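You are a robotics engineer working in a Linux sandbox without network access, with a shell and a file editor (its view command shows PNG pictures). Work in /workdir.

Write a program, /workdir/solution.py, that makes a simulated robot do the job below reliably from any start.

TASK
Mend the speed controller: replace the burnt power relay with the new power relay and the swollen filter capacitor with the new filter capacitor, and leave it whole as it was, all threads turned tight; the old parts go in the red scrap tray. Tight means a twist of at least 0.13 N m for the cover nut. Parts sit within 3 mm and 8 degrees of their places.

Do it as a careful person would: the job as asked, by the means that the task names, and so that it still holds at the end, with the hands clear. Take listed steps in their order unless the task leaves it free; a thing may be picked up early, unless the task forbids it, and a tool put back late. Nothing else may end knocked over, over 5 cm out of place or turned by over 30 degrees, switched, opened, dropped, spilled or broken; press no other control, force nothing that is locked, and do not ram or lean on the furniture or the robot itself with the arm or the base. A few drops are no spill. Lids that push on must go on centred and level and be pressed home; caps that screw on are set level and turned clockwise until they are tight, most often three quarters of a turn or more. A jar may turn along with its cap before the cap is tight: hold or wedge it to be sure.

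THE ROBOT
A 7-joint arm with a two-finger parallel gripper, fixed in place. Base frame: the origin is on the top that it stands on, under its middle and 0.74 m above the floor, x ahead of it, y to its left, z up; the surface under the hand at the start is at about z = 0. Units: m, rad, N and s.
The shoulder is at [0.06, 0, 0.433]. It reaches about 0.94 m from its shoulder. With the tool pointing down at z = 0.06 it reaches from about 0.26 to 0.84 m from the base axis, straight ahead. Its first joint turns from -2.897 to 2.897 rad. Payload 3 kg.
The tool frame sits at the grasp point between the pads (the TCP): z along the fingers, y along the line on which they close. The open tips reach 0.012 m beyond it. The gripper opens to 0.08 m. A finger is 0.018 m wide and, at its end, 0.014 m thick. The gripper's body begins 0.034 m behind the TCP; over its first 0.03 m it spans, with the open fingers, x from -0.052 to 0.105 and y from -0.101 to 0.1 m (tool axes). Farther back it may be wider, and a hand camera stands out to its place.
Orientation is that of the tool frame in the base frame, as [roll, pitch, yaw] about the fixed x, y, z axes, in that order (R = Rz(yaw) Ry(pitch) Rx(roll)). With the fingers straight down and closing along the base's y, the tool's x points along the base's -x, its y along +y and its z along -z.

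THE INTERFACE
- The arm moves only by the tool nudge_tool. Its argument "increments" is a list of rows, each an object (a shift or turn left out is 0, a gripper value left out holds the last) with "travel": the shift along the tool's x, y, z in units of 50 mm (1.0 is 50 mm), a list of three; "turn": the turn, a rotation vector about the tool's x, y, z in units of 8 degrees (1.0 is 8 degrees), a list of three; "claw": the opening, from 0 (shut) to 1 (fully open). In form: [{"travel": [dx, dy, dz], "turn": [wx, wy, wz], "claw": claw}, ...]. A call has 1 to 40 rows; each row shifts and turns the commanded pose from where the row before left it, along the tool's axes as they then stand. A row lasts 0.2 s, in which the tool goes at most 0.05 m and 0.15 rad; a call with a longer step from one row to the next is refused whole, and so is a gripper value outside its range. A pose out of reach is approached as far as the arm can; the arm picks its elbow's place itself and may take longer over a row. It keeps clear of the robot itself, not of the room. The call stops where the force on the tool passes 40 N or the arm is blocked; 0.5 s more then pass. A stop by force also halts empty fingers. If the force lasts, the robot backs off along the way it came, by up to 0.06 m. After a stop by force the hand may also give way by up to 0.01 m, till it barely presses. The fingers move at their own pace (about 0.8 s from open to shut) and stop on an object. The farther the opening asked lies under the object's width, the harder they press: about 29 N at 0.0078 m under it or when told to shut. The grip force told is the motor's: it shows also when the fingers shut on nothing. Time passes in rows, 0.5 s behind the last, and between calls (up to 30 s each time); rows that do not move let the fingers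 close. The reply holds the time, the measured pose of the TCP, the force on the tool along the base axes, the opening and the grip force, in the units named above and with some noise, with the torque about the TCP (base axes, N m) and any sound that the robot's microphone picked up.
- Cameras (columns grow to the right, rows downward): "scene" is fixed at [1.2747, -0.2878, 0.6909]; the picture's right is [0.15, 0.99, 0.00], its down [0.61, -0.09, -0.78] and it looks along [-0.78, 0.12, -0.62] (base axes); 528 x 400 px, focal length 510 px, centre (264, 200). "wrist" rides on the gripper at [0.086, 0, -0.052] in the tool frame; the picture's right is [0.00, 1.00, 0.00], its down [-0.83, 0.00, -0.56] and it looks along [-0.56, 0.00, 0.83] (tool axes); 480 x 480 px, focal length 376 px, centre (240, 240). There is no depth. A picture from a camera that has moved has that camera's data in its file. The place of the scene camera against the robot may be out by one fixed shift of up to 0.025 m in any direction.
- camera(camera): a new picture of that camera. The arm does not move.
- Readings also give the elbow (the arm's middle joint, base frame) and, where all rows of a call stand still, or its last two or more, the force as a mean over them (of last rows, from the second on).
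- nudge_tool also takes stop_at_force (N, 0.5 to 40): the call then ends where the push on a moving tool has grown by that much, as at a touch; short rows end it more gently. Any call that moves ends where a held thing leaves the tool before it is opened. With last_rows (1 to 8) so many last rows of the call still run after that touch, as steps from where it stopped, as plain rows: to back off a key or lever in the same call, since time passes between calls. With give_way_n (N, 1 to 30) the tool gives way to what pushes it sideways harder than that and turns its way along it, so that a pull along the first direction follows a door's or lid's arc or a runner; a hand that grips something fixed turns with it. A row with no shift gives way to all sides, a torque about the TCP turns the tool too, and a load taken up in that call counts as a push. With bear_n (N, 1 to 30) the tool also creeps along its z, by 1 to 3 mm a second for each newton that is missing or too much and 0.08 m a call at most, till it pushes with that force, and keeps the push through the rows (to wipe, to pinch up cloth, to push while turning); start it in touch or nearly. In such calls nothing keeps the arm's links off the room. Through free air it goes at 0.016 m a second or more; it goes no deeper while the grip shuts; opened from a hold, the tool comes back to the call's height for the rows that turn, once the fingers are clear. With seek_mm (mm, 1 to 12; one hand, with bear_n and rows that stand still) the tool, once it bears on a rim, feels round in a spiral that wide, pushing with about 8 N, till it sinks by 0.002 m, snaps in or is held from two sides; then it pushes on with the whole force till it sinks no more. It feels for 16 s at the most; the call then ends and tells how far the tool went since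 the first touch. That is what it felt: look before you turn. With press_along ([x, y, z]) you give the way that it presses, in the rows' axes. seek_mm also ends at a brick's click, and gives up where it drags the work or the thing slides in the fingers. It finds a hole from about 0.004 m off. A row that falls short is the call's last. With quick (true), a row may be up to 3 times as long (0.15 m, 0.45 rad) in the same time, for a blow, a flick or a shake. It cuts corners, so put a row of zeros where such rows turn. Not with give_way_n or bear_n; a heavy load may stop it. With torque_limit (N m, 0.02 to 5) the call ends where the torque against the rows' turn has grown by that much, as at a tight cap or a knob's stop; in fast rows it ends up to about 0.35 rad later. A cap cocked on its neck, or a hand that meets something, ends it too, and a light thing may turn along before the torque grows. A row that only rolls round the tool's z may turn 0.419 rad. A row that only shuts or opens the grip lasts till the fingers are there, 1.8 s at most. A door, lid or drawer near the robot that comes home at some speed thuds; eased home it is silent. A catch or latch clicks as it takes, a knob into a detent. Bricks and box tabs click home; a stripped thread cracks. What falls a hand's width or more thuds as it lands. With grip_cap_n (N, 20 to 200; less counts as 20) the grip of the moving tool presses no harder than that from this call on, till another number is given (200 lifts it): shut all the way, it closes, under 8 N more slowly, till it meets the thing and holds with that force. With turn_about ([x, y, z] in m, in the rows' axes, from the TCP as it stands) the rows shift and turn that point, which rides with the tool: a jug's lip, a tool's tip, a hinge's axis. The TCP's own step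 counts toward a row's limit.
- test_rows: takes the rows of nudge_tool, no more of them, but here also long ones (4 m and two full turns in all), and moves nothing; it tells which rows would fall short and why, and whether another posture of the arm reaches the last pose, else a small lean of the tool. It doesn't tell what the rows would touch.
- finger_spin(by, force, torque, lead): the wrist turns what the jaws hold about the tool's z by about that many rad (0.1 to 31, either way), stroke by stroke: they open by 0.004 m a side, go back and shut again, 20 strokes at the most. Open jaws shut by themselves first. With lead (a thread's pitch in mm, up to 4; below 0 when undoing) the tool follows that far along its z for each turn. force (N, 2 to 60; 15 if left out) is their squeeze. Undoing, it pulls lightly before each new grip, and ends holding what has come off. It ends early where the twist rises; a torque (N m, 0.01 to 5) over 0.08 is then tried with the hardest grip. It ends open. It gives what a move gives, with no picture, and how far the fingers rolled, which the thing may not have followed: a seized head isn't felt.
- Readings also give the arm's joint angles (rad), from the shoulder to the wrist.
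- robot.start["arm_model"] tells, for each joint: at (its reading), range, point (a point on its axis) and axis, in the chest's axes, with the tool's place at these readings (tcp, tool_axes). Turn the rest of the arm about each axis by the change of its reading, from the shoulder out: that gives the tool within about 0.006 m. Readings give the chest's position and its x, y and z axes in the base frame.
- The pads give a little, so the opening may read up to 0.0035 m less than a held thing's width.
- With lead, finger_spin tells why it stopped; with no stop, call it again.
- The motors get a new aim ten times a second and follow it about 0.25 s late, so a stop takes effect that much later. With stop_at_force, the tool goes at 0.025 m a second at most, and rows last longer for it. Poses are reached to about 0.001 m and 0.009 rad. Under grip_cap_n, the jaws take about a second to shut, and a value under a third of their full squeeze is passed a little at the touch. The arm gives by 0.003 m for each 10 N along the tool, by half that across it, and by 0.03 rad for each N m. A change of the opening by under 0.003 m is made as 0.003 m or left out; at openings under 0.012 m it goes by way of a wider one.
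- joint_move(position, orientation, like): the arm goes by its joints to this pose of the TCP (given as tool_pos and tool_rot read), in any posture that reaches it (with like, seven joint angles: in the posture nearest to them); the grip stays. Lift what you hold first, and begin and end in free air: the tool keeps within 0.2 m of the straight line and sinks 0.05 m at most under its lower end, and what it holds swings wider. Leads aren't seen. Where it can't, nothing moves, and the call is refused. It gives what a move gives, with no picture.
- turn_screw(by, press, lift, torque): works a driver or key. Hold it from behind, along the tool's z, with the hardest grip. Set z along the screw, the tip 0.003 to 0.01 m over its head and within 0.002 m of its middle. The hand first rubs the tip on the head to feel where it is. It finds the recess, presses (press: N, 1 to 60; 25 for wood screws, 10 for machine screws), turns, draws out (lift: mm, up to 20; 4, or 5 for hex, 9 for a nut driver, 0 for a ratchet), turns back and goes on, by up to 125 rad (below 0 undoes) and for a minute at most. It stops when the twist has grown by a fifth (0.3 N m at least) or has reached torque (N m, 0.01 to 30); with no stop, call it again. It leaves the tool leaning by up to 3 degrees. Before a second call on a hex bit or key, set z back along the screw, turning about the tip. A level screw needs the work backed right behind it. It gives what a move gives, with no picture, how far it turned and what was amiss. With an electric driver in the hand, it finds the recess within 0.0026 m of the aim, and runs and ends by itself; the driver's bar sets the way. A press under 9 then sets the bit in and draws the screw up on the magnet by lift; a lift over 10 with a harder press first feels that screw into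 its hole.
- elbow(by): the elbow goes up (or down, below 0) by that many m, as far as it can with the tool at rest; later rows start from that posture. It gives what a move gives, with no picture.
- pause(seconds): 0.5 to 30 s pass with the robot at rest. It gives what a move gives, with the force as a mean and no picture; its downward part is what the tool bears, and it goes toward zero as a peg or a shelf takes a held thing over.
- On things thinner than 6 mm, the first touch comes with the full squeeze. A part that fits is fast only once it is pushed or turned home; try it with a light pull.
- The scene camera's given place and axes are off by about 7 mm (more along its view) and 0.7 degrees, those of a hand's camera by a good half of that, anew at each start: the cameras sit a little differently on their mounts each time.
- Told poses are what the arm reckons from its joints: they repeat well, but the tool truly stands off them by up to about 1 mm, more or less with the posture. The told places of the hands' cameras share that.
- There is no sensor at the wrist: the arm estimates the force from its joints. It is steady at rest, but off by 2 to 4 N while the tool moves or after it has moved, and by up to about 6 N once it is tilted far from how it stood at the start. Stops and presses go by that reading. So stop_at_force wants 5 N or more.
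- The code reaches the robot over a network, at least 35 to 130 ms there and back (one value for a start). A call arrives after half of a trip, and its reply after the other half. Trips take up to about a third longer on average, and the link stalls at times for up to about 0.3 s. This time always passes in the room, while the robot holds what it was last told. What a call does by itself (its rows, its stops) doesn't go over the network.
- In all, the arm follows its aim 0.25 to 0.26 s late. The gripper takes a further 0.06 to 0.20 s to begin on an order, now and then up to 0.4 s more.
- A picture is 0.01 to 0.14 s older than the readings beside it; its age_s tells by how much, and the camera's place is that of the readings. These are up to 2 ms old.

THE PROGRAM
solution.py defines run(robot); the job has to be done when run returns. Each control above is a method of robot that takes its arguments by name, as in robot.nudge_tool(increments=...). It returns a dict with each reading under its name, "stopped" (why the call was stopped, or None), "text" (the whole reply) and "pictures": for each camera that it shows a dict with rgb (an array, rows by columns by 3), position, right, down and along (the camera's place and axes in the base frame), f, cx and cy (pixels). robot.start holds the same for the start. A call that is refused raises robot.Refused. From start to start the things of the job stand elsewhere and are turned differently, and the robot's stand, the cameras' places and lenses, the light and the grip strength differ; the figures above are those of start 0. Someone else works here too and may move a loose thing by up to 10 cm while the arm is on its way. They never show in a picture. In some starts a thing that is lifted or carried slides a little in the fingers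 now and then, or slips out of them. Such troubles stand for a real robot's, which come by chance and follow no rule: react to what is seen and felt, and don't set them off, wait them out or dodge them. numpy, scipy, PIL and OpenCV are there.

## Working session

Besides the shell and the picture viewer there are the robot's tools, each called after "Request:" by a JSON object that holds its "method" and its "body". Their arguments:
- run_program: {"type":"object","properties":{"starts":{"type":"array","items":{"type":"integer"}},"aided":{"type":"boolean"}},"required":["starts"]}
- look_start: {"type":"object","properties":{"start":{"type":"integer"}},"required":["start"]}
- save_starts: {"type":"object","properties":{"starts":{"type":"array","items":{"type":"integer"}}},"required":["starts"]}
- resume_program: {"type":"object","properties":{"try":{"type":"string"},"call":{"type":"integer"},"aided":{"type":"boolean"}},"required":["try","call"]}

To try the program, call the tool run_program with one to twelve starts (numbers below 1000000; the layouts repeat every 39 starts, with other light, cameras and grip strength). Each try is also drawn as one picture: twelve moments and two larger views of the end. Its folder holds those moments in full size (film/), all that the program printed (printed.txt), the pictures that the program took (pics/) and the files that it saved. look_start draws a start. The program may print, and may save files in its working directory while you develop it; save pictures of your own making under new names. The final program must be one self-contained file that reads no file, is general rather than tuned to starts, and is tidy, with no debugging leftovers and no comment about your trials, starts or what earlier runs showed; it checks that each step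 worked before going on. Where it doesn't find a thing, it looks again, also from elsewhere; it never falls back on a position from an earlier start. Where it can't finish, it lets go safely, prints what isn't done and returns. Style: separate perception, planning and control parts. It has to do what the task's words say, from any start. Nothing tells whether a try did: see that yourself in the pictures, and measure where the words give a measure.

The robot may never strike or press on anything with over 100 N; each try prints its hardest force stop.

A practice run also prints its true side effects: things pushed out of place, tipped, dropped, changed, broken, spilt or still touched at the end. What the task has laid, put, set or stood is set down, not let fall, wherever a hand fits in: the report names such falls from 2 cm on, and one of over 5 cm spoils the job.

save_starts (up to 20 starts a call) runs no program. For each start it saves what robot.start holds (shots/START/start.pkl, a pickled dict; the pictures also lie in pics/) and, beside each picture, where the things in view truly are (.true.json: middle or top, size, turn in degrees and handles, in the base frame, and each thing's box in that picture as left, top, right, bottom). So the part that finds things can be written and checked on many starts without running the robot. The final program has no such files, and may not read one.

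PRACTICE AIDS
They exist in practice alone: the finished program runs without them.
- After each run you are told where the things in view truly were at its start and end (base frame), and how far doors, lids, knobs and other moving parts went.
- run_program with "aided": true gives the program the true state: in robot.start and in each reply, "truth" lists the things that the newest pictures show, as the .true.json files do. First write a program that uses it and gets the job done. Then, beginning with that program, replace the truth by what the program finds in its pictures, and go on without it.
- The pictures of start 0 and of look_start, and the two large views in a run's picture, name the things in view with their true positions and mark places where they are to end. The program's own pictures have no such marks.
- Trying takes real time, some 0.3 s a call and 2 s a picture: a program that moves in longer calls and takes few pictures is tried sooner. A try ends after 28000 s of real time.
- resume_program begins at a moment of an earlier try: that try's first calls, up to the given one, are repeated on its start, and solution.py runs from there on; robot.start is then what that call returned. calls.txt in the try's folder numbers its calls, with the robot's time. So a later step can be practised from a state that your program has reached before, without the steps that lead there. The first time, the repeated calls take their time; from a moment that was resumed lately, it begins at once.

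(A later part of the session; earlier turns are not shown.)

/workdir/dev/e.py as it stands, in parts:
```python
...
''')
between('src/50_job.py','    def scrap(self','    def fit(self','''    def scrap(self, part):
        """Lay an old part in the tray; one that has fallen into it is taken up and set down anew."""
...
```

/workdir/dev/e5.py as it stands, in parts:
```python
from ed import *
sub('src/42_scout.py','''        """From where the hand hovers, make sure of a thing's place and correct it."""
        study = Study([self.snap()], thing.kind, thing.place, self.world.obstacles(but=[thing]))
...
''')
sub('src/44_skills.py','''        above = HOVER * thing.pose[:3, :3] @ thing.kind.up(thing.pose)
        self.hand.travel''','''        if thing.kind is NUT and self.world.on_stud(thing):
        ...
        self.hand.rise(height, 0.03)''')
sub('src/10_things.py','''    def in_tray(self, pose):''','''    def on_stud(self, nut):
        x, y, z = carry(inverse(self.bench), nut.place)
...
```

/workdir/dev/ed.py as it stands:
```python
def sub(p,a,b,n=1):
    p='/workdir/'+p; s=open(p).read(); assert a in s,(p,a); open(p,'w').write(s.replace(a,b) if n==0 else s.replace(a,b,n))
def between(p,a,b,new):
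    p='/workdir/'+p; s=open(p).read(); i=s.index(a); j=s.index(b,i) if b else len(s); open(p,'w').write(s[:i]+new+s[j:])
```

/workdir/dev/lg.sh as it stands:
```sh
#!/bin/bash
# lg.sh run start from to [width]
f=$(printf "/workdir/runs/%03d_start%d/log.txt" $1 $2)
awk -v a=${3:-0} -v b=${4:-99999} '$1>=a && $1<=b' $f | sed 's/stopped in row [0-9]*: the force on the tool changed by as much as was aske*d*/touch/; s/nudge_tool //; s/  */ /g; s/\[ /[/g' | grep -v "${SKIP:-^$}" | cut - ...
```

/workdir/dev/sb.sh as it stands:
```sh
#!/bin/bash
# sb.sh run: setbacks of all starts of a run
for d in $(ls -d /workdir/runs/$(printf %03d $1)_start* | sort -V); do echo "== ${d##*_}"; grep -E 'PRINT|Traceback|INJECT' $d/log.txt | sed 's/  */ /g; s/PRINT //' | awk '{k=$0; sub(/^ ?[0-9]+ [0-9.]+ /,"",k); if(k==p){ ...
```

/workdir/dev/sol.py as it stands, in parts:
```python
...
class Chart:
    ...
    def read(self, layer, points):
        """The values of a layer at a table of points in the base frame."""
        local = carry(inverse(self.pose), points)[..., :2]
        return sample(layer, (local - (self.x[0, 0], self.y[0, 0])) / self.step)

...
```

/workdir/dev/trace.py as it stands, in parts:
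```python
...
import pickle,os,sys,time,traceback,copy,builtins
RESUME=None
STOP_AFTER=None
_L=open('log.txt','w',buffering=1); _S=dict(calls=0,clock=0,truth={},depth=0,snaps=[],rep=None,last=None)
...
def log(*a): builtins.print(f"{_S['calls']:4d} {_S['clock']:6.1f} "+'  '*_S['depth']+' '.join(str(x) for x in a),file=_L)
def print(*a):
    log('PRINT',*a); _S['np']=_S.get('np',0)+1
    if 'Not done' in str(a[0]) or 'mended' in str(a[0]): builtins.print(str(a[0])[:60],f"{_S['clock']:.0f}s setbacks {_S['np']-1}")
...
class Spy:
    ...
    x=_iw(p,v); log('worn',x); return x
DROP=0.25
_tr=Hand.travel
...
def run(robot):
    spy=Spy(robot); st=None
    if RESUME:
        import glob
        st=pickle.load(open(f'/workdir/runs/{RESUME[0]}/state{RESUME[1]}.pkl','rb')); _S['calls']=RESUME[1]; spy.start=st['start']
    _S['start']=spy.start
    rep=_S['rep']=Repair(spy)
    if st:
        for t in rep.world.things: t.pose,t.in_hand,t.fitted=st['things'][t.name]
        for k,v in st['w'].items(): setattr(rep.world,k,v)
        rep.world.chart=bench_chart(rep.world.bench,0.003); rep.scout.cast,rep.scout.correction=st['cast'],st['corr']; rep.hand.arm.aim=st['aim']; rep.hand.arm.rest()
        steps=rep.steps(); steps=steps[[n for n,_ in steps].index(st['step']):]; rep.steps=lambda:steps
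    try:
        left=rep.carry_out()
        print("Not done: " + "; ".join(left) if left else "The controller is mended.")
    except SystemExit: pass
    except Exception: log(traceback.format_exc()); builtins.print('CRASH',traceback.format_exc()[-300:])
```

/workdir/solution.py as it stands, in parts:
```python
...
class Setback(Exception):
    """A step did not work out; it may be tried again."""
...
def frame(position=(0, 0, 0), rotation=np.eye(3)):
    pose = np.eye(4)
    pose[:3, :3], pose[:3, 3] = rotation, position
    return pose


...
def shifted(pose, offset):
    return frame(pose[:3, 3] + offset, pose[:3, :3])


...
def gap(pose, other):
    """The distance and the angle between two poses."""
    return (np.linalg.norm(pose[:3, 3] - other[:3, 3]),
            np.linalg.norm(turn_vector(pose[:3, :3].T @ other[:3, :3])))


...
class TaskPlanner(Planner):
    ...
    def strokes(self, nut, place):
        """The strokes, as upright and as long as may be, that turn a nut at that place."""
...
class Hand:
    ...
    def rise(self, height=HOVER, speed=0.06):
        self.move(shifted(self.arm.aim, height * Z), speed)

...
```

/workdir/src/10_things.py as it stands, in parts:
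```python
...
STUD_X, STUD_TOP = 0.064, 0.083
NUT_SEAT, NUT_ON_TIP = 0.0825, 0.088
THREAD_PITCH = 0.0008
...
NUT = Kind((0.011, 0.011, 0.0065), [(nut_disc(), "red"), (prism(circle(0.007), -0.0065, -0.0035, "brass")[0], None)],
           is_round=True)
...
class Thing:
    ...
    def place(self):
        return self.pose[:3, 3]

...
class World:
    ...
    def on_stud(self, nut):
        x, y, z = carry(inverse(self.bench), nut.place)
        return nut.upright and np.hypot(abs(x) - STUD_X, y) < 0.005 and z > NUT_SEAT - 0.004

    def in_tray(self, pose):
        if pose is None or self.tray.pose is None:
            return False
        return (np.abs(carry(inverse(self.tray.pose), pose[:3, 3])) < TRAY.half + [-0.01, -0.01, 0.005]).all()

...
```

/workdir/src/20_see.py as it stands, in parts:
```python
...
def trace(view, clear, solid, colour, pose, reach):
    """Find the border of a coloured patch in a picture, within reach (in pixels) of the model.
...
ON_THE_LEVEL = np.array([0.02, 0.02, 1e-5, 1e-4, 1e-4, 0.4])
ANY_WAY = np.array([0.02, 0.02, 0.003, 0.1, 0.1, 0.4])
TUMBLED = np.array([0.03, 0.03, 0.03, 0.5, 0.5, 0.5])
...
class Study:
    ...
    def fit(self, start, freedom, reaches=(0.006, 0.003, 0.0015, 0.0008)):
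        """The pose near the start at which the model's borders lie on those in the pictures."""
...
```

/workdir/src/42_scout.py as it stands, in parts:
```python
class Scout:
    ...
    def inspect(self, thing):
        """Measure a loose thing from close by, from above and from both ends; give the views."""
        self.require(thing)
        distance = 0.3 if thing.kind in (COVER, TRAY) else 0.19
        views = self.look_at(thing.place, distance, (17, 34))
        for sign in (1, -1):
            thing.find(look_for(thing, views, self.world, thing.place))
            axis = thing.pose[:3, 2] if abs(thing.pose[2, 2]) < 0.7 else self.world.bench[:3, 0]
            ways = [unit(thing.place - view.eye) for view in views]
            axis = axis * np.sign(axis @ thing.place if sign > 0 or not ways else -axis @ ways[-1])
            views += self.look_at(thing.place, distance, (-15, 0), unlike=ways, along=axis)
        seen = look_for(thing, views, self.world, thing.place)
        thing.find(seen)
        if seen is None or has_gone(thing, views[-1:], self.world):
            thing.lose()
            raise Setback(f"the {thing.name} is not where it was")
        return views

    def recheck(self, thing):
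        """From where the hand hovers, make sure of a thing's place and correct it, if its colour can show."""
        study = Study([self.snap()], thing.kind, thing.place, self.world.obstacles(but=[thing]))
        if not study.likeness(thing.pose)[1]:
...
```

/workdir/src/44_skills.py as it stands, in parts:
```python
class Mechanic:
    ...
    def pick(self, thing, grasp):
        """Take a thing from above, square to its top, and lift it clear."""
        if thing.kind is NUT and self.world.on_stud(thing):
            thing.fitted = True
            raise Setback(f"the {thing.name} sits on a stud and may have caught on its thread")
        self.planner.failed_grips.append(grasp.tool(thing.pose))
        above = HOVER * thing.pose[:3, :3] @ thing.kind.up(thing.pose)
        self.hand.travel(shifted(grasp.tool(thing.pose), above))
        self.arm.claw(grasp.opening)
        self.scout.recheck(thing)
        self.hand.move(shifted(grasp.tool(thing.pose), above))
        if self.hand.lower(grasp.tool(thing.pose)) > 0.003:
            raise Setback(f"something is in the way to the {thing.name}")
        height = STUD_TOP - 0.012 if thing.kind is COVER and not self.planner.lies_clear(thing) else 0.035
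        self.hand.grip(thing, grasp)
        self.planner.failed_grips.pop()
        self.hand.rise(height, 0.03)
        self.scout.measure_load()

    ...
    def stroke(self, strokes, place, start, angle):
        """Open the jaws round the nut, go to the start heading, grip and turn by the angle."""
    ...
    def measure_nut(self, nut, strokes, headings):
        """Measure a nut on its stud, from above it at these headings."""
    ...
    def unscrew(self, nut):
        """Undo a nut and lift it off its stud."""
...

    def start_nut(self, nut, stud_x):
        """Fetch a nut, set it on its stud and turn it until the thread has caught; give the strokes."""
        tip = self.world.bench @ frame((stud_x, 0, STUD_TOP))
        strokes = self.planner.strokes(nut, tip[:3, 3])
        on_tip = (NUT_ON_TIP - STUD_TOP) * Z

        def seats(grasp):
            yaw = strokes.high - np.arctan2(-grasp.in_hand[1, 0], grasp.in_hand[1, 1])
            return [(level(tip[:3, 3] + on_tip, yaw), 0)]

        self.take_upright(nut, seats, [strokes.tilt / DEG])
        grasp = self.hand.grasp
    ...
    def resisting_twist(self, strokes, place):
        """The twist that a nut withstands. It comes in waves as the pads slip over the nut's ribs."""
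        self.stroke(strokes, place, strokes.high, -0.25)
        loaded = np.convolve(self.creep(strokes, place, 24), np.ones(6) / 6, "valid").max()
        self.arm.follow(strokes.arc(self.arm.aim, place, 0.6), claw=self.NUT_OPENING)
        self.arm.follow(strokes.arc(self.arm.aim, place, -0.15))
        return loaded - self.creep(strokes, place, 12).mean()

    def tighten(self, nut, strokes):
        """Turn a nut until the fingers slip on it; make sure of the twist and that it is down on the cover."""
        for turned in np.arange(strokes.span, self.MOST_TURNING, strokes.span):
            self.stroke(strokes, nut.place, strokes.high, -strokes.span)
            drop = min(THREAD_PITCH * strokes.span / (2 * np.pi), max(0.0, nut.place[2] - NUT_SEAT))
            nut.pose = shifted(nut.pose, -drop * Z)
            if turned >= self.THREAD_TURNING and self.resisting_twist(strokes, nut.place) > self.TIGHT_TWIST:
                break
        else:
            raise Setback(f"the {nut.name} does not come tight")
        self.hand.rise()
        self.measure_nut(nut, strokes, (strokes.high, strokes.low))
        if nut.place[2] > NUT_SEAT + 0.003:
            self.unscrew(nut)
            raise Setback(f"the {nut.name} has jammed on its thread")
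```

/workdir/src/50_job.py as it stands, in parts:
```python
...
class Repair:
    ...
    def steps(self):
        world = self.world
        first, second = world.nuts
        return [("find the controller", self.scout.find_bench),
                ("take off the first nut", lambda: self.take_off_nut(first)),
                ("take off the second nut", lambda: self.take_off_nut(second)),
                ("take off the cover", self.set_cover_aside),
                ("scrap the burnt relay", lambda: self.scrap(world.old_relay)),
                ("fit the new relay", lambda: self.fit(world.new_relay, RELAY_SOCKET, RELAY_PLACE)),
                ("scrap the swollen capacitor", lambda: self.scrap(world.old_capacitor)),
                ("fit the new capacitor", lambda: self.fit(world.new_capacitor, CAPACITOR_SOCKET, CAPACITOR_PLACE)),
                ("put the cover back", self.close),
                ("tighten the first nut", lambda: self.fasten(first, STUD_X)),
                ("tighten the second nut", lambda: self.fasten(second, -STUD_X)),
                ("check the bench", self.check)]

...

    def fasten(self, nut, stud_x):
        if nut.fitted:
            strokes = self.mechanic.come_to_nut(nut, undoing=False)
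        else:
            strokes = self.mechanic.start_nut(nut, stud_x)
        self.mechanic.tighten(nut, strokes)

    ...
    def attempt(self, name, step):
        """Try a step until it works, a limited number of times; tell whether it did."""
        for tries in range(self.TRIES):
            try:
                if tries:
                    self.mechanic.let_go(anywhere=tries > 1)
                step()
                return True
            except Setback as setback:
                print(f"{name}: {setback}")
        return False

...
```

```bash
cd /workdir/dev && cat > e6.py <<'E'
from ed import *
sub('src/44_skills.py','''        if thing.kind is NUT and self.world.on_stud(thing):
            thing.fitted = True
            raise Setback(f"the {thing.name} sits on a stud and may have caught on its thread")
''','')
sub('src/42_scout.py','''            raise Setback(f"the {thing.name} is not where it was")
        return views
''','''            raise Setback(f"the {thing.name} is not where it was")
        if thing.kind is NUT and self.world.on_stud(thing):
            thing.fitted = True
            raise Setback(f"the {thing.name} sits on a stud and may have caught on its thread")
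        return views
''')
sub('src/10_things.py','''    def in_tray(self, pose):''','''    def free_stud(self):
        """The tip of a stud that has no nut on it."""
        tips = [self.bench @ frame((x, 0, STUD_TOP)) for x in (STUD_X, -STUD_X)]
        return next(tip for tip in tips if not any(nut.fitted and gap(nut.pose, tip)[0] < 0.02 for nut in self.nuts))

    def in_tray(self, pose):''')
sub('src/44_skills.py','''    def start_nut(self, nut, stud_x):
        """Fetch a nut, set it on its stud and turn it until the thread has caught; give the strokes."""
        tip = self.world.bench @ frame((stud_x, 0, STUD_TOP))
''','''    def start_nut(self, nut):
        """Fetch a nut, set it on a stud and turn it until the thread has caught; give the strokes."""
        tip = self.world.free_stud()
''')
between('src/44_skills.py','''        for turned in np.arange(strokes.span, self.MOST''',None,'''        for turned in np.arange(strokes.span, self.MOST_TURNING, strokes.span):
            self.stroke(strokes, nut.place, strokes.high, -strokes.span)
            drop = min(THREAD_PITCH * strokes.span / (2 * np.pi), max(0.0, nut.place[2] - NUT_SEAT))
            nut.pose = shifted(nut.pose, -drop * Z)
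            tight = turned >= self.THREAD_TURNING and self.resisting_twist(strokes, nut.place) > self.TIGHT_TWIST
            if tight:
                break
        self.hand.rise()
        self.measure_nut(nut, strokes, (strokes.high, strokes.low))
        if nut.place[2] > NUT_SEAT + 0.003:
            self.unscrew(nut)
            raise Setback(f"the {nut.name} has not gone down its thread")
        if not tight:
            raise Setback(f"the {nut.name} does not come tight")


''')
sub('src/50_job.py','self.fasten(first, STUD_X)','self.fasten(first)')
sub('src/50_job.py','self.fasten(second, -STUD_X)','self.fasten(second)')
sub('src/50_job.py','def fasten(self, nut, stud_x)','def fasten(self, nut)')
sub('src/50_job.py','start_nut(nut, stud_x)','start_nut(nut)')
E
python3 e6.py; cd ..; cat dev/mk.sh; dev/mk.sh dev/trace.py; cd dev; time python3 plansim.py $(seq 0 38) | cut -c1-260 | grep -E 'FAIL|x[0-9]' ; cp ../solution.py /tmp/x.py
```

```text
#!/bin/bash
# mk.sh [tail]: build dev/sol.py (pure) and solution.py (pure + tail)
cd /workdir; cat src/[0-9]*.py > dev/sol.py; cat dev/sol.py $1 > solution.py; python3 -m pyflakes dev/sol.py 2>/dev/null | head
0 N0/3.6(14,-9) N0/3.6(4,-17) C 0>0(38,-13) |R 0>0 x0/0 0>0(12,-17) -29>53(8,-9) 0>0 |K 0>0 -29>47(22,-9) 0>0 | |n 0>0 |n 0>0 23s
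1 N0/3.6(14,-9) N-8/1.4(14,-17) C 0>0(41,-12) |R 0>0 x0/0 x0/0 a14 0>0(8,-9) 49>-32(20,-7) 0>0 |K 0>0 -29>53(24,-9) 0>0 | |n 0>0 |n -8>-8 28s
2 N0/3.6(14,-9) N0/3.6(10,-17) C 0>0(40,-13) |R 0>0 x0/0 7>7(18,-17) -29>46(18,-17) 0>0 |K 0>0 x0/0 0>0(22,-9) -29>53(22,-9) 0>0 | |n 0>0 |n 0>0 26s
3 N0/3.6(10,-17) N0/3.6(2,-17) C 0>0(36,-13) |R 0>0 43>-33(12,-9) 0>0 |K 0>0 x0/0 0>0(14,-9) 49>-32(14,-9) 0>0 | |n 0>0 |n 0>0 23s
4 N0/3.6(6,-17) N0/3.6(-2,-17) C 0>0(39,9) |R 0>0 x0/0 0>0(-14,-9) -29>52(-14,-9) 0>0 |K 0>0 -29>53(18,-9) -7>-7 | |n 0>0 |n 0>0 19s
5 N0/3.6(14,7) N0/3.6(14,-9) C 0>0(39,-15) |R 0>0 -23>53(-4,-9) 0>0 |K 0>0 x0/0 0>0(14,-17) -29>53(20,-9) 0>0 | |n 0>0 |n 0>0 31s
6 N0/3.6(18,-17) N0/3.6(10,-17) C 0>0(39,-15) |R 0>0 x0/0 0>0(12,-9) 50>-27(12,-9) 0>0 |K 0>0 x0/0 0>0(20,-9) -29>47(20,-9) 0>0 | |n 0>0 |n 0>0 27s
7 N0/3.6(10,-17) N0/3.6(26,-9) C 0>0(39,-14) |R 0>0 x0/0 0>0(4,-9) 49>-32(10,-9) 0>0 |K 0>0 -29>53(18,-9) 0>0 | |n 0>0 |n 0>0 24s
8 N0/3.6(18,-9) N-14/1.6(16,-17) C 0>0(41,-11) |R -8>-8 -30>47(12,-9) x8/1 0>0(12,-9) -8>-8 |K 0>0 x0/0 0>0(24,-9) 49>-32(24,-9) 0>0 | |n 0>0 |n -13>-14 27s
9 N0/3.6(8,-17) N-14/1.6(20,-7) C 0>0(40,-13) |R 8>8 -24>53(12,-9) x14/1 0>0(12,-9) 7>8 |K 0>0 x0/0 0>0(14,-9) 50>-33(14,-9) 0>0 | |n 0>0 |n -13>-13 29s
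10 N0/3.6(8,-17) N0/3.6(26,-9) C 0>0(37,-12) |R 0>0 x0/0 x0/0 -5>-5(12,-9) 49>-33(12,-9) 0>0 |K 0>0 x0/0 0>0(18,-9) -29>53(18,-9) 0>0 | |n 0>0 |n 0>0 25s
11 N0/3.6(16,-17) N0/3.6(34,-13) C 0>0(-16,2) |R 0>0 x0/0 x0/0 5>5(12,-9) 49>-32(12,-9) 0>0 |K 8>8 0>0 | |n 0>0 |n 0>0 24s
12 N0/3.6(16,-17) N-8/1.4(24,-17) C 0>0(36,-13) |R 0>0 x0/0 x0/0 a-28 -6>-6(14,-9) -30>47(14,-9) 0>0 |K 0>0 x0/0 0>0(14,-9) -29>46(14,-9) 0>0 | |n 0>0 |n -8>-8 29s
13 N0/3.6(14,-17) N-20/1.6(26,-17) C 0>0(38,-13) |R 8>8 x0/0 0>0(12,-9) -30>47(12,-9) -7>-7 |K 0>0 0>0 | |n 0>0 |n -19>-19 23s
14 N0/3.6(6,-17) N0/3.6(-2,-17) C 0>0(-18,-5) |R 0>0 x0/0 x0/0 23>24(26,-9) 50>-32(26,-9) 0>0 |K 8>8 -29>53(18,-9) 0>0 | |n 0>0 |n 0>0 23s
15 N0/3.6(6,-17) N0/3.6(-4,-17) C -8>-8(36,-13) |R 0>0 x0/0 0>0(-14,-9) -29>52(-14,-9) 0>0 |K 0>0 -29>53(18,-9) 0>0 | |n 0>0 |n 0>0 20s
18 N0/3.6(14,-9) N-8/1.4(14,-17) C 0>0(40,-13) |R 0>0 x0/0 7>7(34,7) 49>-26(34,7) 0>0 |K 0>0 x0/0 0>0(22,-9) 50>-32(22,-9) 0>0 | |n 0>0 |n -8>-8 30s
19 N0/3.6(18,-9) N0/3.6(24,-7) C 0>0(39,9) |R 0>0 x0/0 7>7(-14,-9) 49>-33(-14,-9) 0>0 |K 0>0 -30>53(12,-9) 0>0 | |n 0>0 |n 0>0 21s
20 N0/3.6(6,-17) N0/3.6(-2,-17) C 0>0(-16,2) |R 0>0 x0/0 x0/0 a-28 0>0(12,-9) 49>-32(26,-7) 0>0 |K 0>0 -23>53(20,-9) 0>0 | |n 0>0 |n 0>0 32s
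21 N0/3.6(14,-9) N-14/1.6(6,-17) C 0>0(39,-13) |R -8>-8 x0/0 x0/0 a-28 0>0(26,7) -35>40(34,7) -7>-7 |K 0>0 -30>47(18,-17) 0>0 | |n 0>0 |n -13>-13 31s
22 N0/3.6(14,-9) N0/3.6(14,-17) C 0>0(37,-13) |R 0>0 x0/0 0>0(6,-17) 43>-32(6,-17) 0>0 |K 0>0 x0/0 0>0(22,-17) -29>47(8,-9) 0>0 | |n 0>0 |n 0>0 31s
23 N0/3.6(14,-17) N-8/1.4(26,-7) C 0>0(38,-13) |R 0>0 x0/0 0>0(34,7) -30>47(34,7) 0>0 |K 0>0 -29>53(18,-9) 0>0 | |n 0>0 |n -8>-7 23s
24 N0/3.6(14,-17) N-8/1.8(12,-9) C 0>0(37,-12) |R 0>0 x0/0 x0/0 6>6(22,-17) -29>47(22,-17) 0>0 |K 0>0 0>0 | |n 0>0 |n -8>-8 20s
25 N0/3.6(6,-17) N0/3.6(14,-17) C 0>0(36,-13) |R 0>0 x0/0 x0/0 a14 0>0(12,-9) 43>-33(12,-9) 0>0 |K 0>0 0>0 | |n 0>0 |n 0>0 23s
26 N0/3.6(14,-9) N0/3.6(4,-17) C 0>0(39,-13) |R 0>0 x0/0 0>0(12,-17) -29>46(12,-17) 0>0 |K 0>0 x0/0 0>0(22,-9) -29>53(22,-9) 0>0 | |n 0>0 |n 0>0 23s
27 N0/3.6(0,-17) N0/3.6(-8,-17) C 0>0(-22,0) |R 0>0 x0/0 8>8(-8,-9) 50>-32(8,-17) 0>0 |K 0>0 x0/0 -8>-8(18,-9) -29>53(18,-9) 0>0 | |n 0>0 |n 0>0 23s
28 N0/3.6(16,-9) N-8/2.6(18,-17) C 0>0(40,-12) |R 0>0 x0/0 0>0(10,-17) -29>53(10,-9) 0>0 |K 0>0 -29>53(24,-9) 0>0 | |n 0>0 |n -8>-8 24s
29 N0/3.6(12,-9) N0/3.6(10,-17) C 0>0(37,-13) |R 0>0 x0/0 8>8(38,3) 49>-26(34,7) 0>0 |K 0>0 x0/0 0>0(18,-17) 43>-39(18,-9) 0>0 | |n 0>0 |n 0>0 35s
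30 N0/3.6(14,-9) N0/3.6(6,-17) C 0>0(41,-12) |R 0>0 x0/0 7>7(8,-9) 43>-32(8,-9) 0>0 |K 0>0 x0/0 8>8(24,-9) -29>53(24,-9) 0>0 | |n 0>0 |n 0>0 24s
31 N0/3.6(16,-7) N0/3.6(4,-17) C 0>0(40,-14) |R 0>0 x0/0 0>0(10,-9) 49>-32(10,-9) 0>0 |K 0>0 x0/0 0>0(10,-9) 49>-33(24,-9) 0>0 | |n 0>0 |n 0>0 24s
32 N0/3.6(6,-17) N0/3.6(26,-7) C 0>0(36,-12) |R 0>0 -29>46(14,-7) 0>0 |K 0>0 x0/0 0>0(18,-9) 49>-32(18,-9) 0>0 | |n 0>0 |n 0>0 21s
33 N0/3.6(14,-9) N0/3.6(4,-17) C 0>0(36,-12) |R 0>0 x0/0 0>0(12,-17) -29>53(8,-9) 0>0 |K 0>0 x0/0 0>0(20,-9) -35>54(20,-9) 0>0 | |n 0>0 |n 0>0 25s
34 N0/3.6(6,-17) N0/3.6(14,-17) C 0>0(37,-13) |R 0>0 x0/0 0>0(12,-9) 50>-32(12,-9) 0>0 |K -8>-8 -23>53(12,-9) 0>0 | |n 0>0 |n 0>0 23s
35 N0/3.6(14,-9) N0/3.6(10,-17) C 0>0(41,-12) |R 0>0 x0/0 x0/0 a-14 -17>-17(8,-9) -35>46(8,-9) 0>0 |K 0>0 x0/0 0>0(24,-9) -29>53(24,-9) 0>0 | |n 0>0 |n 0>0 26s
36 N0/3.6(18,-7) N-8/2.0(26,-7) C 0>0(37,-12) |R 0>0 x0/0 0>0(12,-9) -30>47(12,-9) 0>0 |K 0>0 -23>53(12,-9) 0>0 | |n 0>0 |n -8>-8 22s
37 N0/3.6(4,-17) N0/3.6(-4,-17) C 0>0(-16,2) |R 0>0 -23>53(14,-9) 0>0 |K 8>8 x0/0 -8>-8(16,-9) 49>-32(16,-9) 0>0 | |n 0>0 |n 0>0 25s
real	8m7.325s
user	15m57.626s
sys	0m3.701s
```

```bash
cd /workdir && awk 'length>120{print FILENAME": "FNR": "$0}' src/*.py; python3 - <<'E'
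import ast,re,collections
s=open('/workdir/dev/sol.py').read(); t=ast.parse(s)
names=collections.Counter(re.findall(r'[A-Za-z_]\w*',s))
defs=set()
for n in ast.walk(t):
    if isinstance(n,(ast.FunctionDef,ast.ClassDef)): defs.add(n.name)
    if isinstance(n,ast.Name) and isinstance(n.ctx,ast.Store): defs.add(n.id)
    if isinstance(n,ast.Attribute) and isinstance(n.ctx,ast.Store): defs.add(n.attr)
    if isinstance(n,ast.arg): defs.add(n.arg)
print('once:',[d for d in defs if names[d]==1])
for f in ast.walk(t):
    if isinstance(f,ast.FunctionDef):
        st={n.id for n in ast.walk(f) if isinstance(n,ast.Name) and isinstance(n.ctx,ast.Store)}|{a.arg for a in f.args.args}
        ld={n.id for n in ast.walk(f) if isinstance(n,ast.Name) and isinstance(n.ctx,ast.Load)}
        u=st-ld-{'_','self'}
        if u: print(f.name,u)
E
wc -l dev/sol.py
```

```text
src/20_see.py: 337:         pose = study.fit(cover, ON_THE_LEVEL + [0, 0, 0.01, 0.005, 0.005, 0], (0.016, 0.012, 0.008, 0.005, 0.003, 0.0015))
src/34_grasp.py: 313:                     worth = (last - first) * step + 6 * tilt - 0.001 * abs(headings[first] + headings[last] - 2 * bearing)
once: []
2328 dev/sol.py
```

```bash
cd /workdir/dev && cat > e7.py <<'E'
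from ed import *
sub('src/20_see.py','''        pose = study.fit(cover, ON_THE_LEVEL + [0, 0, 0.01, 0.005, 0.005, 0], (0.016, 0.012, 0.008, 0.005, 0.003, 0.0015))
''','''        pose = study.fit(cover, NEARLY_LEVEL, (0.016, 0.012, 0.008, 0.005, 0.003, 0.0015))
''')
sub('src/20_see.py','''ANY_WAY = ''','''NEARLY_LEVEL = np.array([0.02, 0.02, 0.01, 0.005, 0.005, 0.4])
ANY_WAY = ''')
sub('src/34_grasp.py','''                    worth = (last - first) * step + 6 * tilt - 0.001 * abs(headings[first] + headings[last] - 2 * bearing)
''','''                    lopsided = abs(headings[first] + headings[last] - 2 * bearing)
                    worth = (last - first) * step + 6 * tilt - 0.001 * lopsided
''')
sub('src/50_job.py','''        """Try a step until it works, a limited number of times; tell whether it did."""''','''        """Try a step until it works, a limited number of times; tell whether it did.

        An unforeseen error counts as a setback, so that the hand still lets go safely.
        """''')
sub('src/50_job.py','''            except Setback as setback:''','''            except Exception as setback:''')
sub('dev/trace.py','''    log('PRINT',*a); _S''','''    if sys.exc_info()[0] not in (None,Setback): log('Traceback',traceback.format_exc()); builtins.print('CRASH',traceback.format_exc()[-200:])
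    log('PRINT',*a); _S''')
sub('dev/trace.py','''    spy=Spy(robot); st=None
''','''    spy=Spy(robot); st=None; RESUME=None
    if robot.start['clock']>5: RESUME=RESUMES[min(RESUMES,key=lambda c:abs(c-robot.start['clock']))]
''')
sub('dev/trace.py','RESUME=None\nSTOP','RESUMES={}\nSTOP')
sub('dev/trace.py','DROP=0.25','DROP=0.0')
E
python3 e7.py; ls ../runs/028_start65/state* ../runs/028_start69/state*; sed -n '886p' ../runs/028_start40/calls.txt; sed -n '411p' ../runs/028_start65/calls.txt; sed -n '303p' ../runs/028_start69/calls.txt; grep STEP ../runs/028_start65/log.txt ../runs/028_start69/log.txt
```

```text
../runs/028_start65/state0.pkl
../runs/028_start65/state172.pkl
../runs/028_start65/state200.pkl
../runs/028_start65/state232.pkl
../runs/028_start65/state26.pkl
../runs/028_start65/state352.pkl
../runs/028_start65/state384.pkl
../runs/028_start65/state567.pkl
../runs/028_start65/state90.pkl
../runs/028_start69/state0.pkl
../runs/028_start69/state155.pkl
../runs/028_start69/state184.pkl
../runs/028_start69/state216.pkl
../runs/028_start69/state26.pkl
../runs/028_start69/state470.pkl
../runs/028_start69/state90.pkl
886 1380.3 s nudge_tool
411 626.2 s nudge_tool
303 506.7 s nudge_tool
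../runs/028_start65/log.txt:   0    0.0 STEP find the controller
../runs/028_start65/log.txt:  26   28.6 STEP take off the first nut
../runs/028_start65/log.txt:  90  157.0 STEP take off the second nut
../runs/028_start65/log.txt: 172  309.2 STEP take off the cover
../runs/028_start65/log.txt: 200  351.6 STEP scrap the burnt relay
../runs/028_start65/log.txt: 232  392.9 STEP fit the new relay
../runs/028_start65/log.txt: 352  552.5 STEP scrap the swollen capacitor
../runs/028_start65/log.txt: 384  588.8 STEP fit the new capacitor
../runs/028_start65/log.txt: 567  841.1 STEP let go
../runs/028_start69/log.txt:   0    0.0 STEP find the controller
../runs/028_start69/log.txt:  26   36.6 STEP take off the first nut
../runs/028_start69/log.txt:  90  171.4 STEP take off the second nut
../runs/028_start69/log.txt: 155  301.0 STEP take off the cover
../runs/028_start69/log.txt: 184  343.9 STEP scrap the burnt relay
../runs/028_start69/log.txt: 216  382.5 STEP fit the new relay
../runs/028_start69/log.txt: 470  742.0 STEP let go
```

```bash
cd /workdir && sed -i "s/^RESUMES={}/RESUMES={1380:('028_start40',854),626:('028_start65',384),506:('028_start69',216)}/" dev/trace.py && dev/mk.sh dev/trace.py && python3 -c "import ast;ast.parse(open('solution.py').read())"
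```

```text
(no output)
```

Request:
{"method": "resume_program", "body": {"try": "028_start40", "call": 886, "aided": true}}

```text
start 40: the program ran to its end; ended at 1743 s after 206 calls; force stops 0; side effects: none; picture: runs/029_start40/film.png
truly, at the start (base frame, m): vented cover middle [0.704, -0.371, 0.055], turned 135.0 degrees; cover nut middle [0.749, -0.416, 0.083], turned 135.0 degrees; cover nut middle [0.658, -0.326, 0.083], turned 135.0 degrees; new power relay middle [0.781, -0.248, 0.015], turned 121.0 degrees; new filter capacitor middle [0.612, -0.11, 0.019], turned -129.0 degrees; red scrap tray top [0.566, -0.219, 0.012], turned 136.0 degrees; yellow bench cloth middle [0.252, -0.306, 0.024], its own corners [[0.227, -0.371, 0.002], [0.161, -0.313, 0.021], [0.242, -0.212, 0.014], [0.285, -0.43, 0.001]], 17% lying open; speed controller leaflet middle [0.517, -0.544, 0.133], turned 140.0 degrees
truly, at the end (base frame, m): vented cover middle [0.702, -0.371, 0.055], turned 135.0 degrees; cover nut middle [0.748, -0.416, 0.083], turned -65.0 degrees; burnt power relay middle [0.586, -0.239, 0.026], turned 150.0 degrees; swollen filter capacitor middle [0.544, -0.198, 0.029], turned -90.0 degrees; red scrap tray top [0.565, -0.219, 0.012], turned 136.0 degrees; scrap tray middle [0.565, -0.219, 0.019], turned -44.0 degrees; speed controller base middle [0.702, -0.371, 0.045], turned 135.0 degrees; repair jig middle [0.71, -0.364, 0.006], turned 135.0 degrees; speed controller leaflet middle [0.517, -0.544, 0.133], turned 140.0 degrees; yellow bench cloth middle [0.252, -0.306, 0.024], its own corners [[0.227, -0.371, 0.002], [0.161, -0.313, 0.021], [0.242, -0.212, 0.014], [0.285, -0.43, 0.001]], 17% lying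 open
The controller is mended. 1743s setbacks 2
```

Request:
{"method": "resume_program", "body": {"try": "028_start65", "call": 411, "aided": true}}

```text
start 65: the program ran to its end; ended at 1277 s after 432 calls; force stops 0; side effects: none; picture: runs/030_start65/film.png
truly, at the start (base frame, m): vented cover middle [0.633, -0.3, 0.055], turned 135.0 degrees; cover nut middle [0.678, -0.346, 0.083], turned 135.0 degrees; cover nut middle [0.588, -0.255, 0.083], turned 135.0 degrees; new power relay middle [0.713, -0.398, 0.018], turned 66.0 degrees; new filter capacitor middle [0.52, -0.074, 0.019], turned -152.0 degrees; red scrap tray top [0.474, -0.191, 0.012], turned -45.0 degrees; scrap tray middle [0.474, -0.191, 0.019], turned 135.0 degrees; speed controller base middle [0.633, -0.3, 0.045], turned 135.0 degrees; speed controller leaflet middle [0.427, -0.504, 0.133], turned 126.0 degrees; repair jig middle [0.64, -0.293, 0.006], turned 135.0 degrees; yellow bench cloth middle [0.182, -0.235, 0.024], its own corners [[0.156, -0.301, 0.002], [0.09, -0.242, 0.021], [0.171, -0.141, 0.014], [0.214, -0.36, 0.001]], 17% lying open
truly, at the end (base frame, m): vented cover middle [0.631, -0.301, 0.055], turned 135.0 degrees; cover nut middle [0.677, -0.346, 0.083], turned -149.0 degrees; cover nut middle [0.587, -0.255, 0.083], turned -64.0 degrees; burnt power relay middle [0.493, -0.213, 0.026], turned -60.0 degrees; swollen filter capacitor middle [0.452, -0.169, 0.029], turned 90.0 degrees; red scrap tray top [0.473, -0.191, 0.012], turned -45.0 degrees; scrap tray middle [0.473, -0.191, 0.019], turned 135.0 degrees; speed controller base middle [0.632, -0.301, 0.045], turned 135.0 degrees; repair jig middle [0.64, -0.294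, 0.006], turned 135.0 degrees; speed controller leaflet middle [0.427, -0.504, 0.133], turned 126.0 degrees; yellow bench cloth middle [0.182, -0.235, 0.024], its own corners [[0.156, -0.301, 0.002], [0.09, -0.242, 0.021], [0.171, -0.141, 0.014], [0.214, -0.36, 0.001]], 17% lying open
The controller is mended. 1277s setbacks 0
```

Request:
{"method": "resume_program", "body": {"try": "028_start69", "call": 303, "aided": true}}

```text
start 69: the program ran to its end; ended at 1489 s after 646 calls; force stops 0; side effects: none; picture: runs/031_start69/film.png
truly, at the start (base frame, m): vented cover middle [0.66, 0.235, 0.055], turned 180.0 degrees; cover nut middle [0.724, 0.235, 0.083], turned -180.0 degrees; cover nut middle [0.596, 0.235, 0.083], turned -180.0 degrees; new power relay middle [0.728, 0.324, 0.018], turned -15.0 degrees; new filter capacitor middle [0.425, 0.306, 0.019], turned -104.0 degrees; red scrap tray top [0.47, 0.2, 0.012], turned 0.0 degrees; scrap tray middle [0.47, 0.2, 0.019], turned 180.0 degrees
truly, at the end (base frame, m): vented cover middle [0.66, 0.234, 0.055], turned 180.0 degrees; cover nut middle [0.724, 0.234, 0.083], turned -105.0 degrees; cover nut middle [0.596, 0.235, 0.083], turned 58.0 degrees; burnt power relay middle [0.501, 0.198, 0.026], turned 179.0 degrees; swollen filter capacitor middle [0.442, 0.198, 0.029], turned -31.0 degrees; red scrap tray top [0.47, 0.199, 0.012], turned 0.0 degrees; scrap tray middle [0.47, 0.199, 0.019], turned 180.0 degrees; speed controller base middle [0.66, 0.234, 0.045], turned 180.0 degrees; repair jig middle [0.66, 0.244, 0.006], turned 180.0 degrees; speed controller leaflet middle [0.631, -0.024, 0.133], turned 178.0 degrees; yellow bench cloth middle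 [0.295, -0.038, 0.024], its own corners [[0.323, -0.102, 0.002], [0.235, -0.107, 0.021], [0.221, 0.021, 0.014], [0.406, -0.103, 0.001]], 17% lying open
The controller is mended. 1488s setbacks 2
```

```bash
cd /workdir && for r in 29 30 31; do dev/sb.sh $r; done; SKIP='stroke |creep|take_stock' dev/lg.sh 29 40 0 9999 130 | head -40
```

```text
== start40
865 tighten the second nut: the second nut GONE
886 tighten the second nut: the second nut sits on a stud and may have caught on its thread
== start65
== start69
227 fit the new relay: the new relay GONE
423 fit the new capacitor: the jaws missed the new capacitor
 855 1381.1 STEP tighten the second nut
 855 1381.1 start_nut second nut
 855 1381.1 strokes tilt-8 span1.6
 855 1381.1 take_upright second nut
 855 1381.1 inspect second nut
 865 1394.8 PRINT tighten the second nut: the second nut is not where it was
 865 1394.8 let_go
 868 1398.1 start_nut second nut
 868 1398.1 strokes tilt-8 span1.6
 868 1398.1 take_upright second nut
 868 1398.1 inspect second nut
 877 1406.7 take_stock scrap tray [204.5 -9.8 19. ] up0 yaw1 err[0.1 0.1 0. ] t0 | second nut [-64.3 0.6 82.5] up0 yaw-135 err[-1.
 886 1417.0 PRINT tighten the second nut: the second nut sits on a stud and may have caught on its thread
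 886 1417.0 let_go
 889 1419.8 strokes tilt-8 span1.6
 896 1429.8 measure_fixture [-63.6 -0.1 85.7] up2 yaw-135 moved [-0. 0.2 0.1] m0.94
 899 1434.8 lower left -0.6 off[0.2 0.2] F[1.9, 1.6, 0.8]
 899 1434.8 tighten second nut
 902 1440.3 stroke -1.6 off[0.6 0.2 -0.5] F[10.0, -1.4, -0.2] o0.0212
 905 1449.5 stroke -1.6 off[0.3 0.8 -0.2] F[7.8, 0.1, 0.5] o0.0212
 908 1458.4 stroke -1.6 off[0.6 0.6 -0.6] F[10.0, -4.4, 0.6] o0.0212
 911 1467.4 stroke -1.6 off[0.5 0.7 -0.2] F[7.7, -0.6, 0.8] o0.0209
 914 1476.1 stroke -1.6 off[0.7 -0. 0.2] F[3.5, 1.1, -0.5] o0.0209
 917 1484.8 stroke -1.6 off[0.5 0.6 -0.4] F[6.7, 0.1, -1.2] o0.0206
 920 1493.7 stroke -1.6 off[0.6 0.5 -0.5] F[5.0, 0.4, 1.5] o0.0206
 923 1502.2 stroke -1.6 off[0.5 0.5 -0.2] F[8.3, 0.9, 1.6] o0.0206
 926 1511.1 stroke -1.6 off[0.5 0.1 0.2] F[5.3, -2.7, 1.0] o0.0206
 929 1520.0 stroke -1.6 off[0.4 0.6 0.2] F[3.4, 0.0, 0.0] o0.0206
 932 1528.5 stroke -1.6 off[0.5 0.1 -0.5] F[2.7, 0.1, 0.9] o0.0209
 935 1537.0 stroke -1.6 off[0.3 1. -0.1] F[3.7, 5.4, 0.5] o0.0206
 938 1545.9 stroke -1.6 off[0.7 0.6 0.6] F[6.7, 0.0, -0.3] o0.0206
 941 1554.3 stroke -1.6 off[0.5 0.8 0.2] F[7.7, -0.2, 0.2] o0.0206
 944 1563.0 stroke -1.6 off[0.1 0.7 -0.2] F[6.3, -0.7, 1.4] o0.0206
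 947 1571.8 stroke -1.6 off[0.4 0.9 0.4] F[3.6, 0.2, 0.2] o0.0206
 950 1580.1 stroke -1.6 off[0.7 0.2 0.3] F[2.1, 0.1, 2.4] o0.0209
 953 1589.0 stroke -1.6 off[0.4 1.1 0.6] F[2.6, 4.4, 0.2] o0.0206
 956 1597.3 stroke -1.6 off[0.6 0.3 0.2] F[2.5, 0.5, 0.3] o0.0209
 959 1605.9 stroke -1.6 off[0.6 -0. 0.6] F[2.2, 2.7, 1.3] o0.0209
 962 1614.4 stroke -1.6 off[0.5 0.2 0.1] F[-1.5, 1.6, 1.1] o0.0209
 965 1622.9 stroke -1.6 off[0.4 1.1 0.3] F[6.2, 1.5, 1.4] o0.0209
```

```bash
cd /workdir && SKIP='stroke |creep|take_stock' dev/lg.sh 31 69 395 480 150; SKIP='stroke |take_stock' dev/lg.sh 29 40 965 9999 130 | head -20
```

```text
 401 776.8 measure_load [-1.1 -0.6 11.3] pitch-1.0 m0.59 swollen capacitor [217.9 34.2 62.9] up0 yaw149 err[-1.1 1.1 -2.1] t1
 403 780.6 ! touch F [0.8, 3.3, 0.8] z 0.0376 o 0.0208
 403 780.6 lower left -0.7 off[0.8 0.4] F[0.8, 3.3, 0.8]
 404 781.8 release [216.6 34.3 37.5] up179 yaw-161
 405 783.2 STEP fit the new capacitor
 405 783.2 plug_in new capacitor
 405 783.2 take_upright new capacitor
 405 783.2 inspect new capacitor
 415 798.1 = new capacitor [233.6 -70.2 19. ] up90 yaw-61 err[-0.6 -0.7 -0. ] t90
 415 798.1 lay_better new capacitor
 415 798.1 pick new capacitor
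 419 803.4 recheck new capacitor [233.2 -70.4 19. ] up90 yaw-61 err[-0.3 -0.5 -0. ] t90 m0.92
 422 808.6 lower left -0.7 off[0.5 0.1] F[-1.8, 2.6, 1.0]
 423 810.1 PRINT fit the new capacitor: the jaws missed the new capacitor
 423 810.1 let_go
 426 814.3 plug_in new capacitor
 426 814.3 take_upright new capacitor
 426 814.3 inspect new capacitor
 436 830.0 = new capacitor [172. -53.3 19. ] up90 yaw-150 err[-1. 0. -0.] t90
 436 830.0 lay_better new capacitor
 436 830.0 pick new capacitor
 440 835.4 recheck new capacitor [171.8 -52.7 19. ] up90 yaw-150 err[-0.7 -0.6 -0. ] t90 m0.73
 443 840.5 lower left -0.2 off[-0. 0.2] F[-0.4, 1.7, -0.5]
 444 841.7 grip o0.0208 f29.0 tilt-8 askew0 planned[0.2 0. 6. ]
 447 844.3 measure_load [-1.4 -0.6 6.7] pitch82.6 m0.85 new capacitor [171.7 -53.7 53.5] up91 yaw-150 err[-0.6 1.4 -0.5] t90
 447 844.3 put_down
 450 847.9 measure_load [-1.6 -0.6 7.1] pitch82.0 m0.81 new capacitor [220.2 -90.5 53.2] up89 yaw-54 err[-1.5 0.7 -0.8] t89
 452 851.8 ! touch F [-0.4, 2.6, 1.0] z 0.0248 o 0.0208
 452 851.8 lower left -1.1 off[0. -0.3] F[-0.4, 2.6, 1.0]
 453 853.0 release [217.8 -90.5 24.7] up172 yaw-145
 454 854.4 inspect new capacitor
 464 869.0 = new capacitor [218.7 -88.4 19. ] up90 yaw-55 err[-0.9 -0.3 -0. ] t90
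 464 869.0 lay_better new capacitor
 464 869.0 pick new capacitor
 468 874.6 recheck new capacitor [218.3 -88.9 19. ] up90 yaw-54 err[-0.5 0.2 -0. ] t90 m0.92
 471 879.8 lower left -1.0 off[0.6 -0.4] F[0.2, 3.2, 1.2]
 472 881.2 grip o0.0209 f28.7 tilt-30 askew0 planned[-0.5 0.5 6.3]
 475 883.8 measure_load [-1.1 -0.6 7.1] pitch61.0 m0.93 new capacitor [219.3 -89.2 53.3] up91 yaw-54 err[-1.5 0.5 -0.7] t90
 475 883.8 put_down
 480 892.6 measure_load [-0.8 -0.5 7.2] pitch60.6 m0.94 new capacitor [220.3 -89.9 59.5] up7 yaw150 err[-0.5 0.2 -0.5] t6
 965 1622.9 stroke -1.6 off[0.4 1.1 0.3] F[6.2, 1.5, 1.4] o0.0209
 968 1631.3 stroke -1.6 off[0.5 0.5 0.9] F[6.1, -1.6, 0.9] o0.0206
 971 1640.5 stroke -1.6 off[0.2 1.3 -0.1] F[4.0, 2.8, 0.7] o0.0209
 974 1648.8 stroke -1.6 off[0.4 1. 0.4] F[4.7, 3.0, 0.9] o0.0206
 977 1655.1 stroke -0.2 off[0.1 -0.1 -0.2] F[2.6, 1.5, 2.1] o0.0212
1001 1674.3 creep 28 12 12 9 15 9 2 -9 -11 2 10 10 -0 17 14 21 31 17 10 23 14 28 23 4
1015 1687.8 creep -12 -16 -19 -19 -16 -19 -22 -22 -26 -12 -14 -18
1015 1687.8 resisting_twist 0.382
1023 1696.6 measure_fixture [-63.8 0.2 82.6] up2 yaw-135 moved [-0.1 -0.4 0.1] m1.0
1023 1696.6 STEP check the bench
1033 1706.2 take_stock scrap tray [204.5 -9.8 19. ] up0 yaw1 err[0.1 0.1 0. ] t0 | burnt relay [174.5 -10.3 26. ] up0 yaw15 err[0.
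1033 1706.2 inspect burnt relay
1042 1720.5 = burnt relay [175.7 -9.4 26. ] up0 yaw15 err[-0.9 -0.7 -0. ] t0
1051 1729.9 take_stock scrap tray [204.5 -9.8 19. ] up0 yaw1 err[0.1 0.1 0. ] t0 | burnt relay [175.7 -9.4 26. ] up0 yaw15 | swoll
1051 1729.9 inspect swollen capacitor
1060 1743.3 = swollen capacitor [234.9 -8.6 27. ] up0 yaw-135 err[-1.1 -0.1 -2. ] t0
1060 1743.3 PRINT The controller is mended.
```

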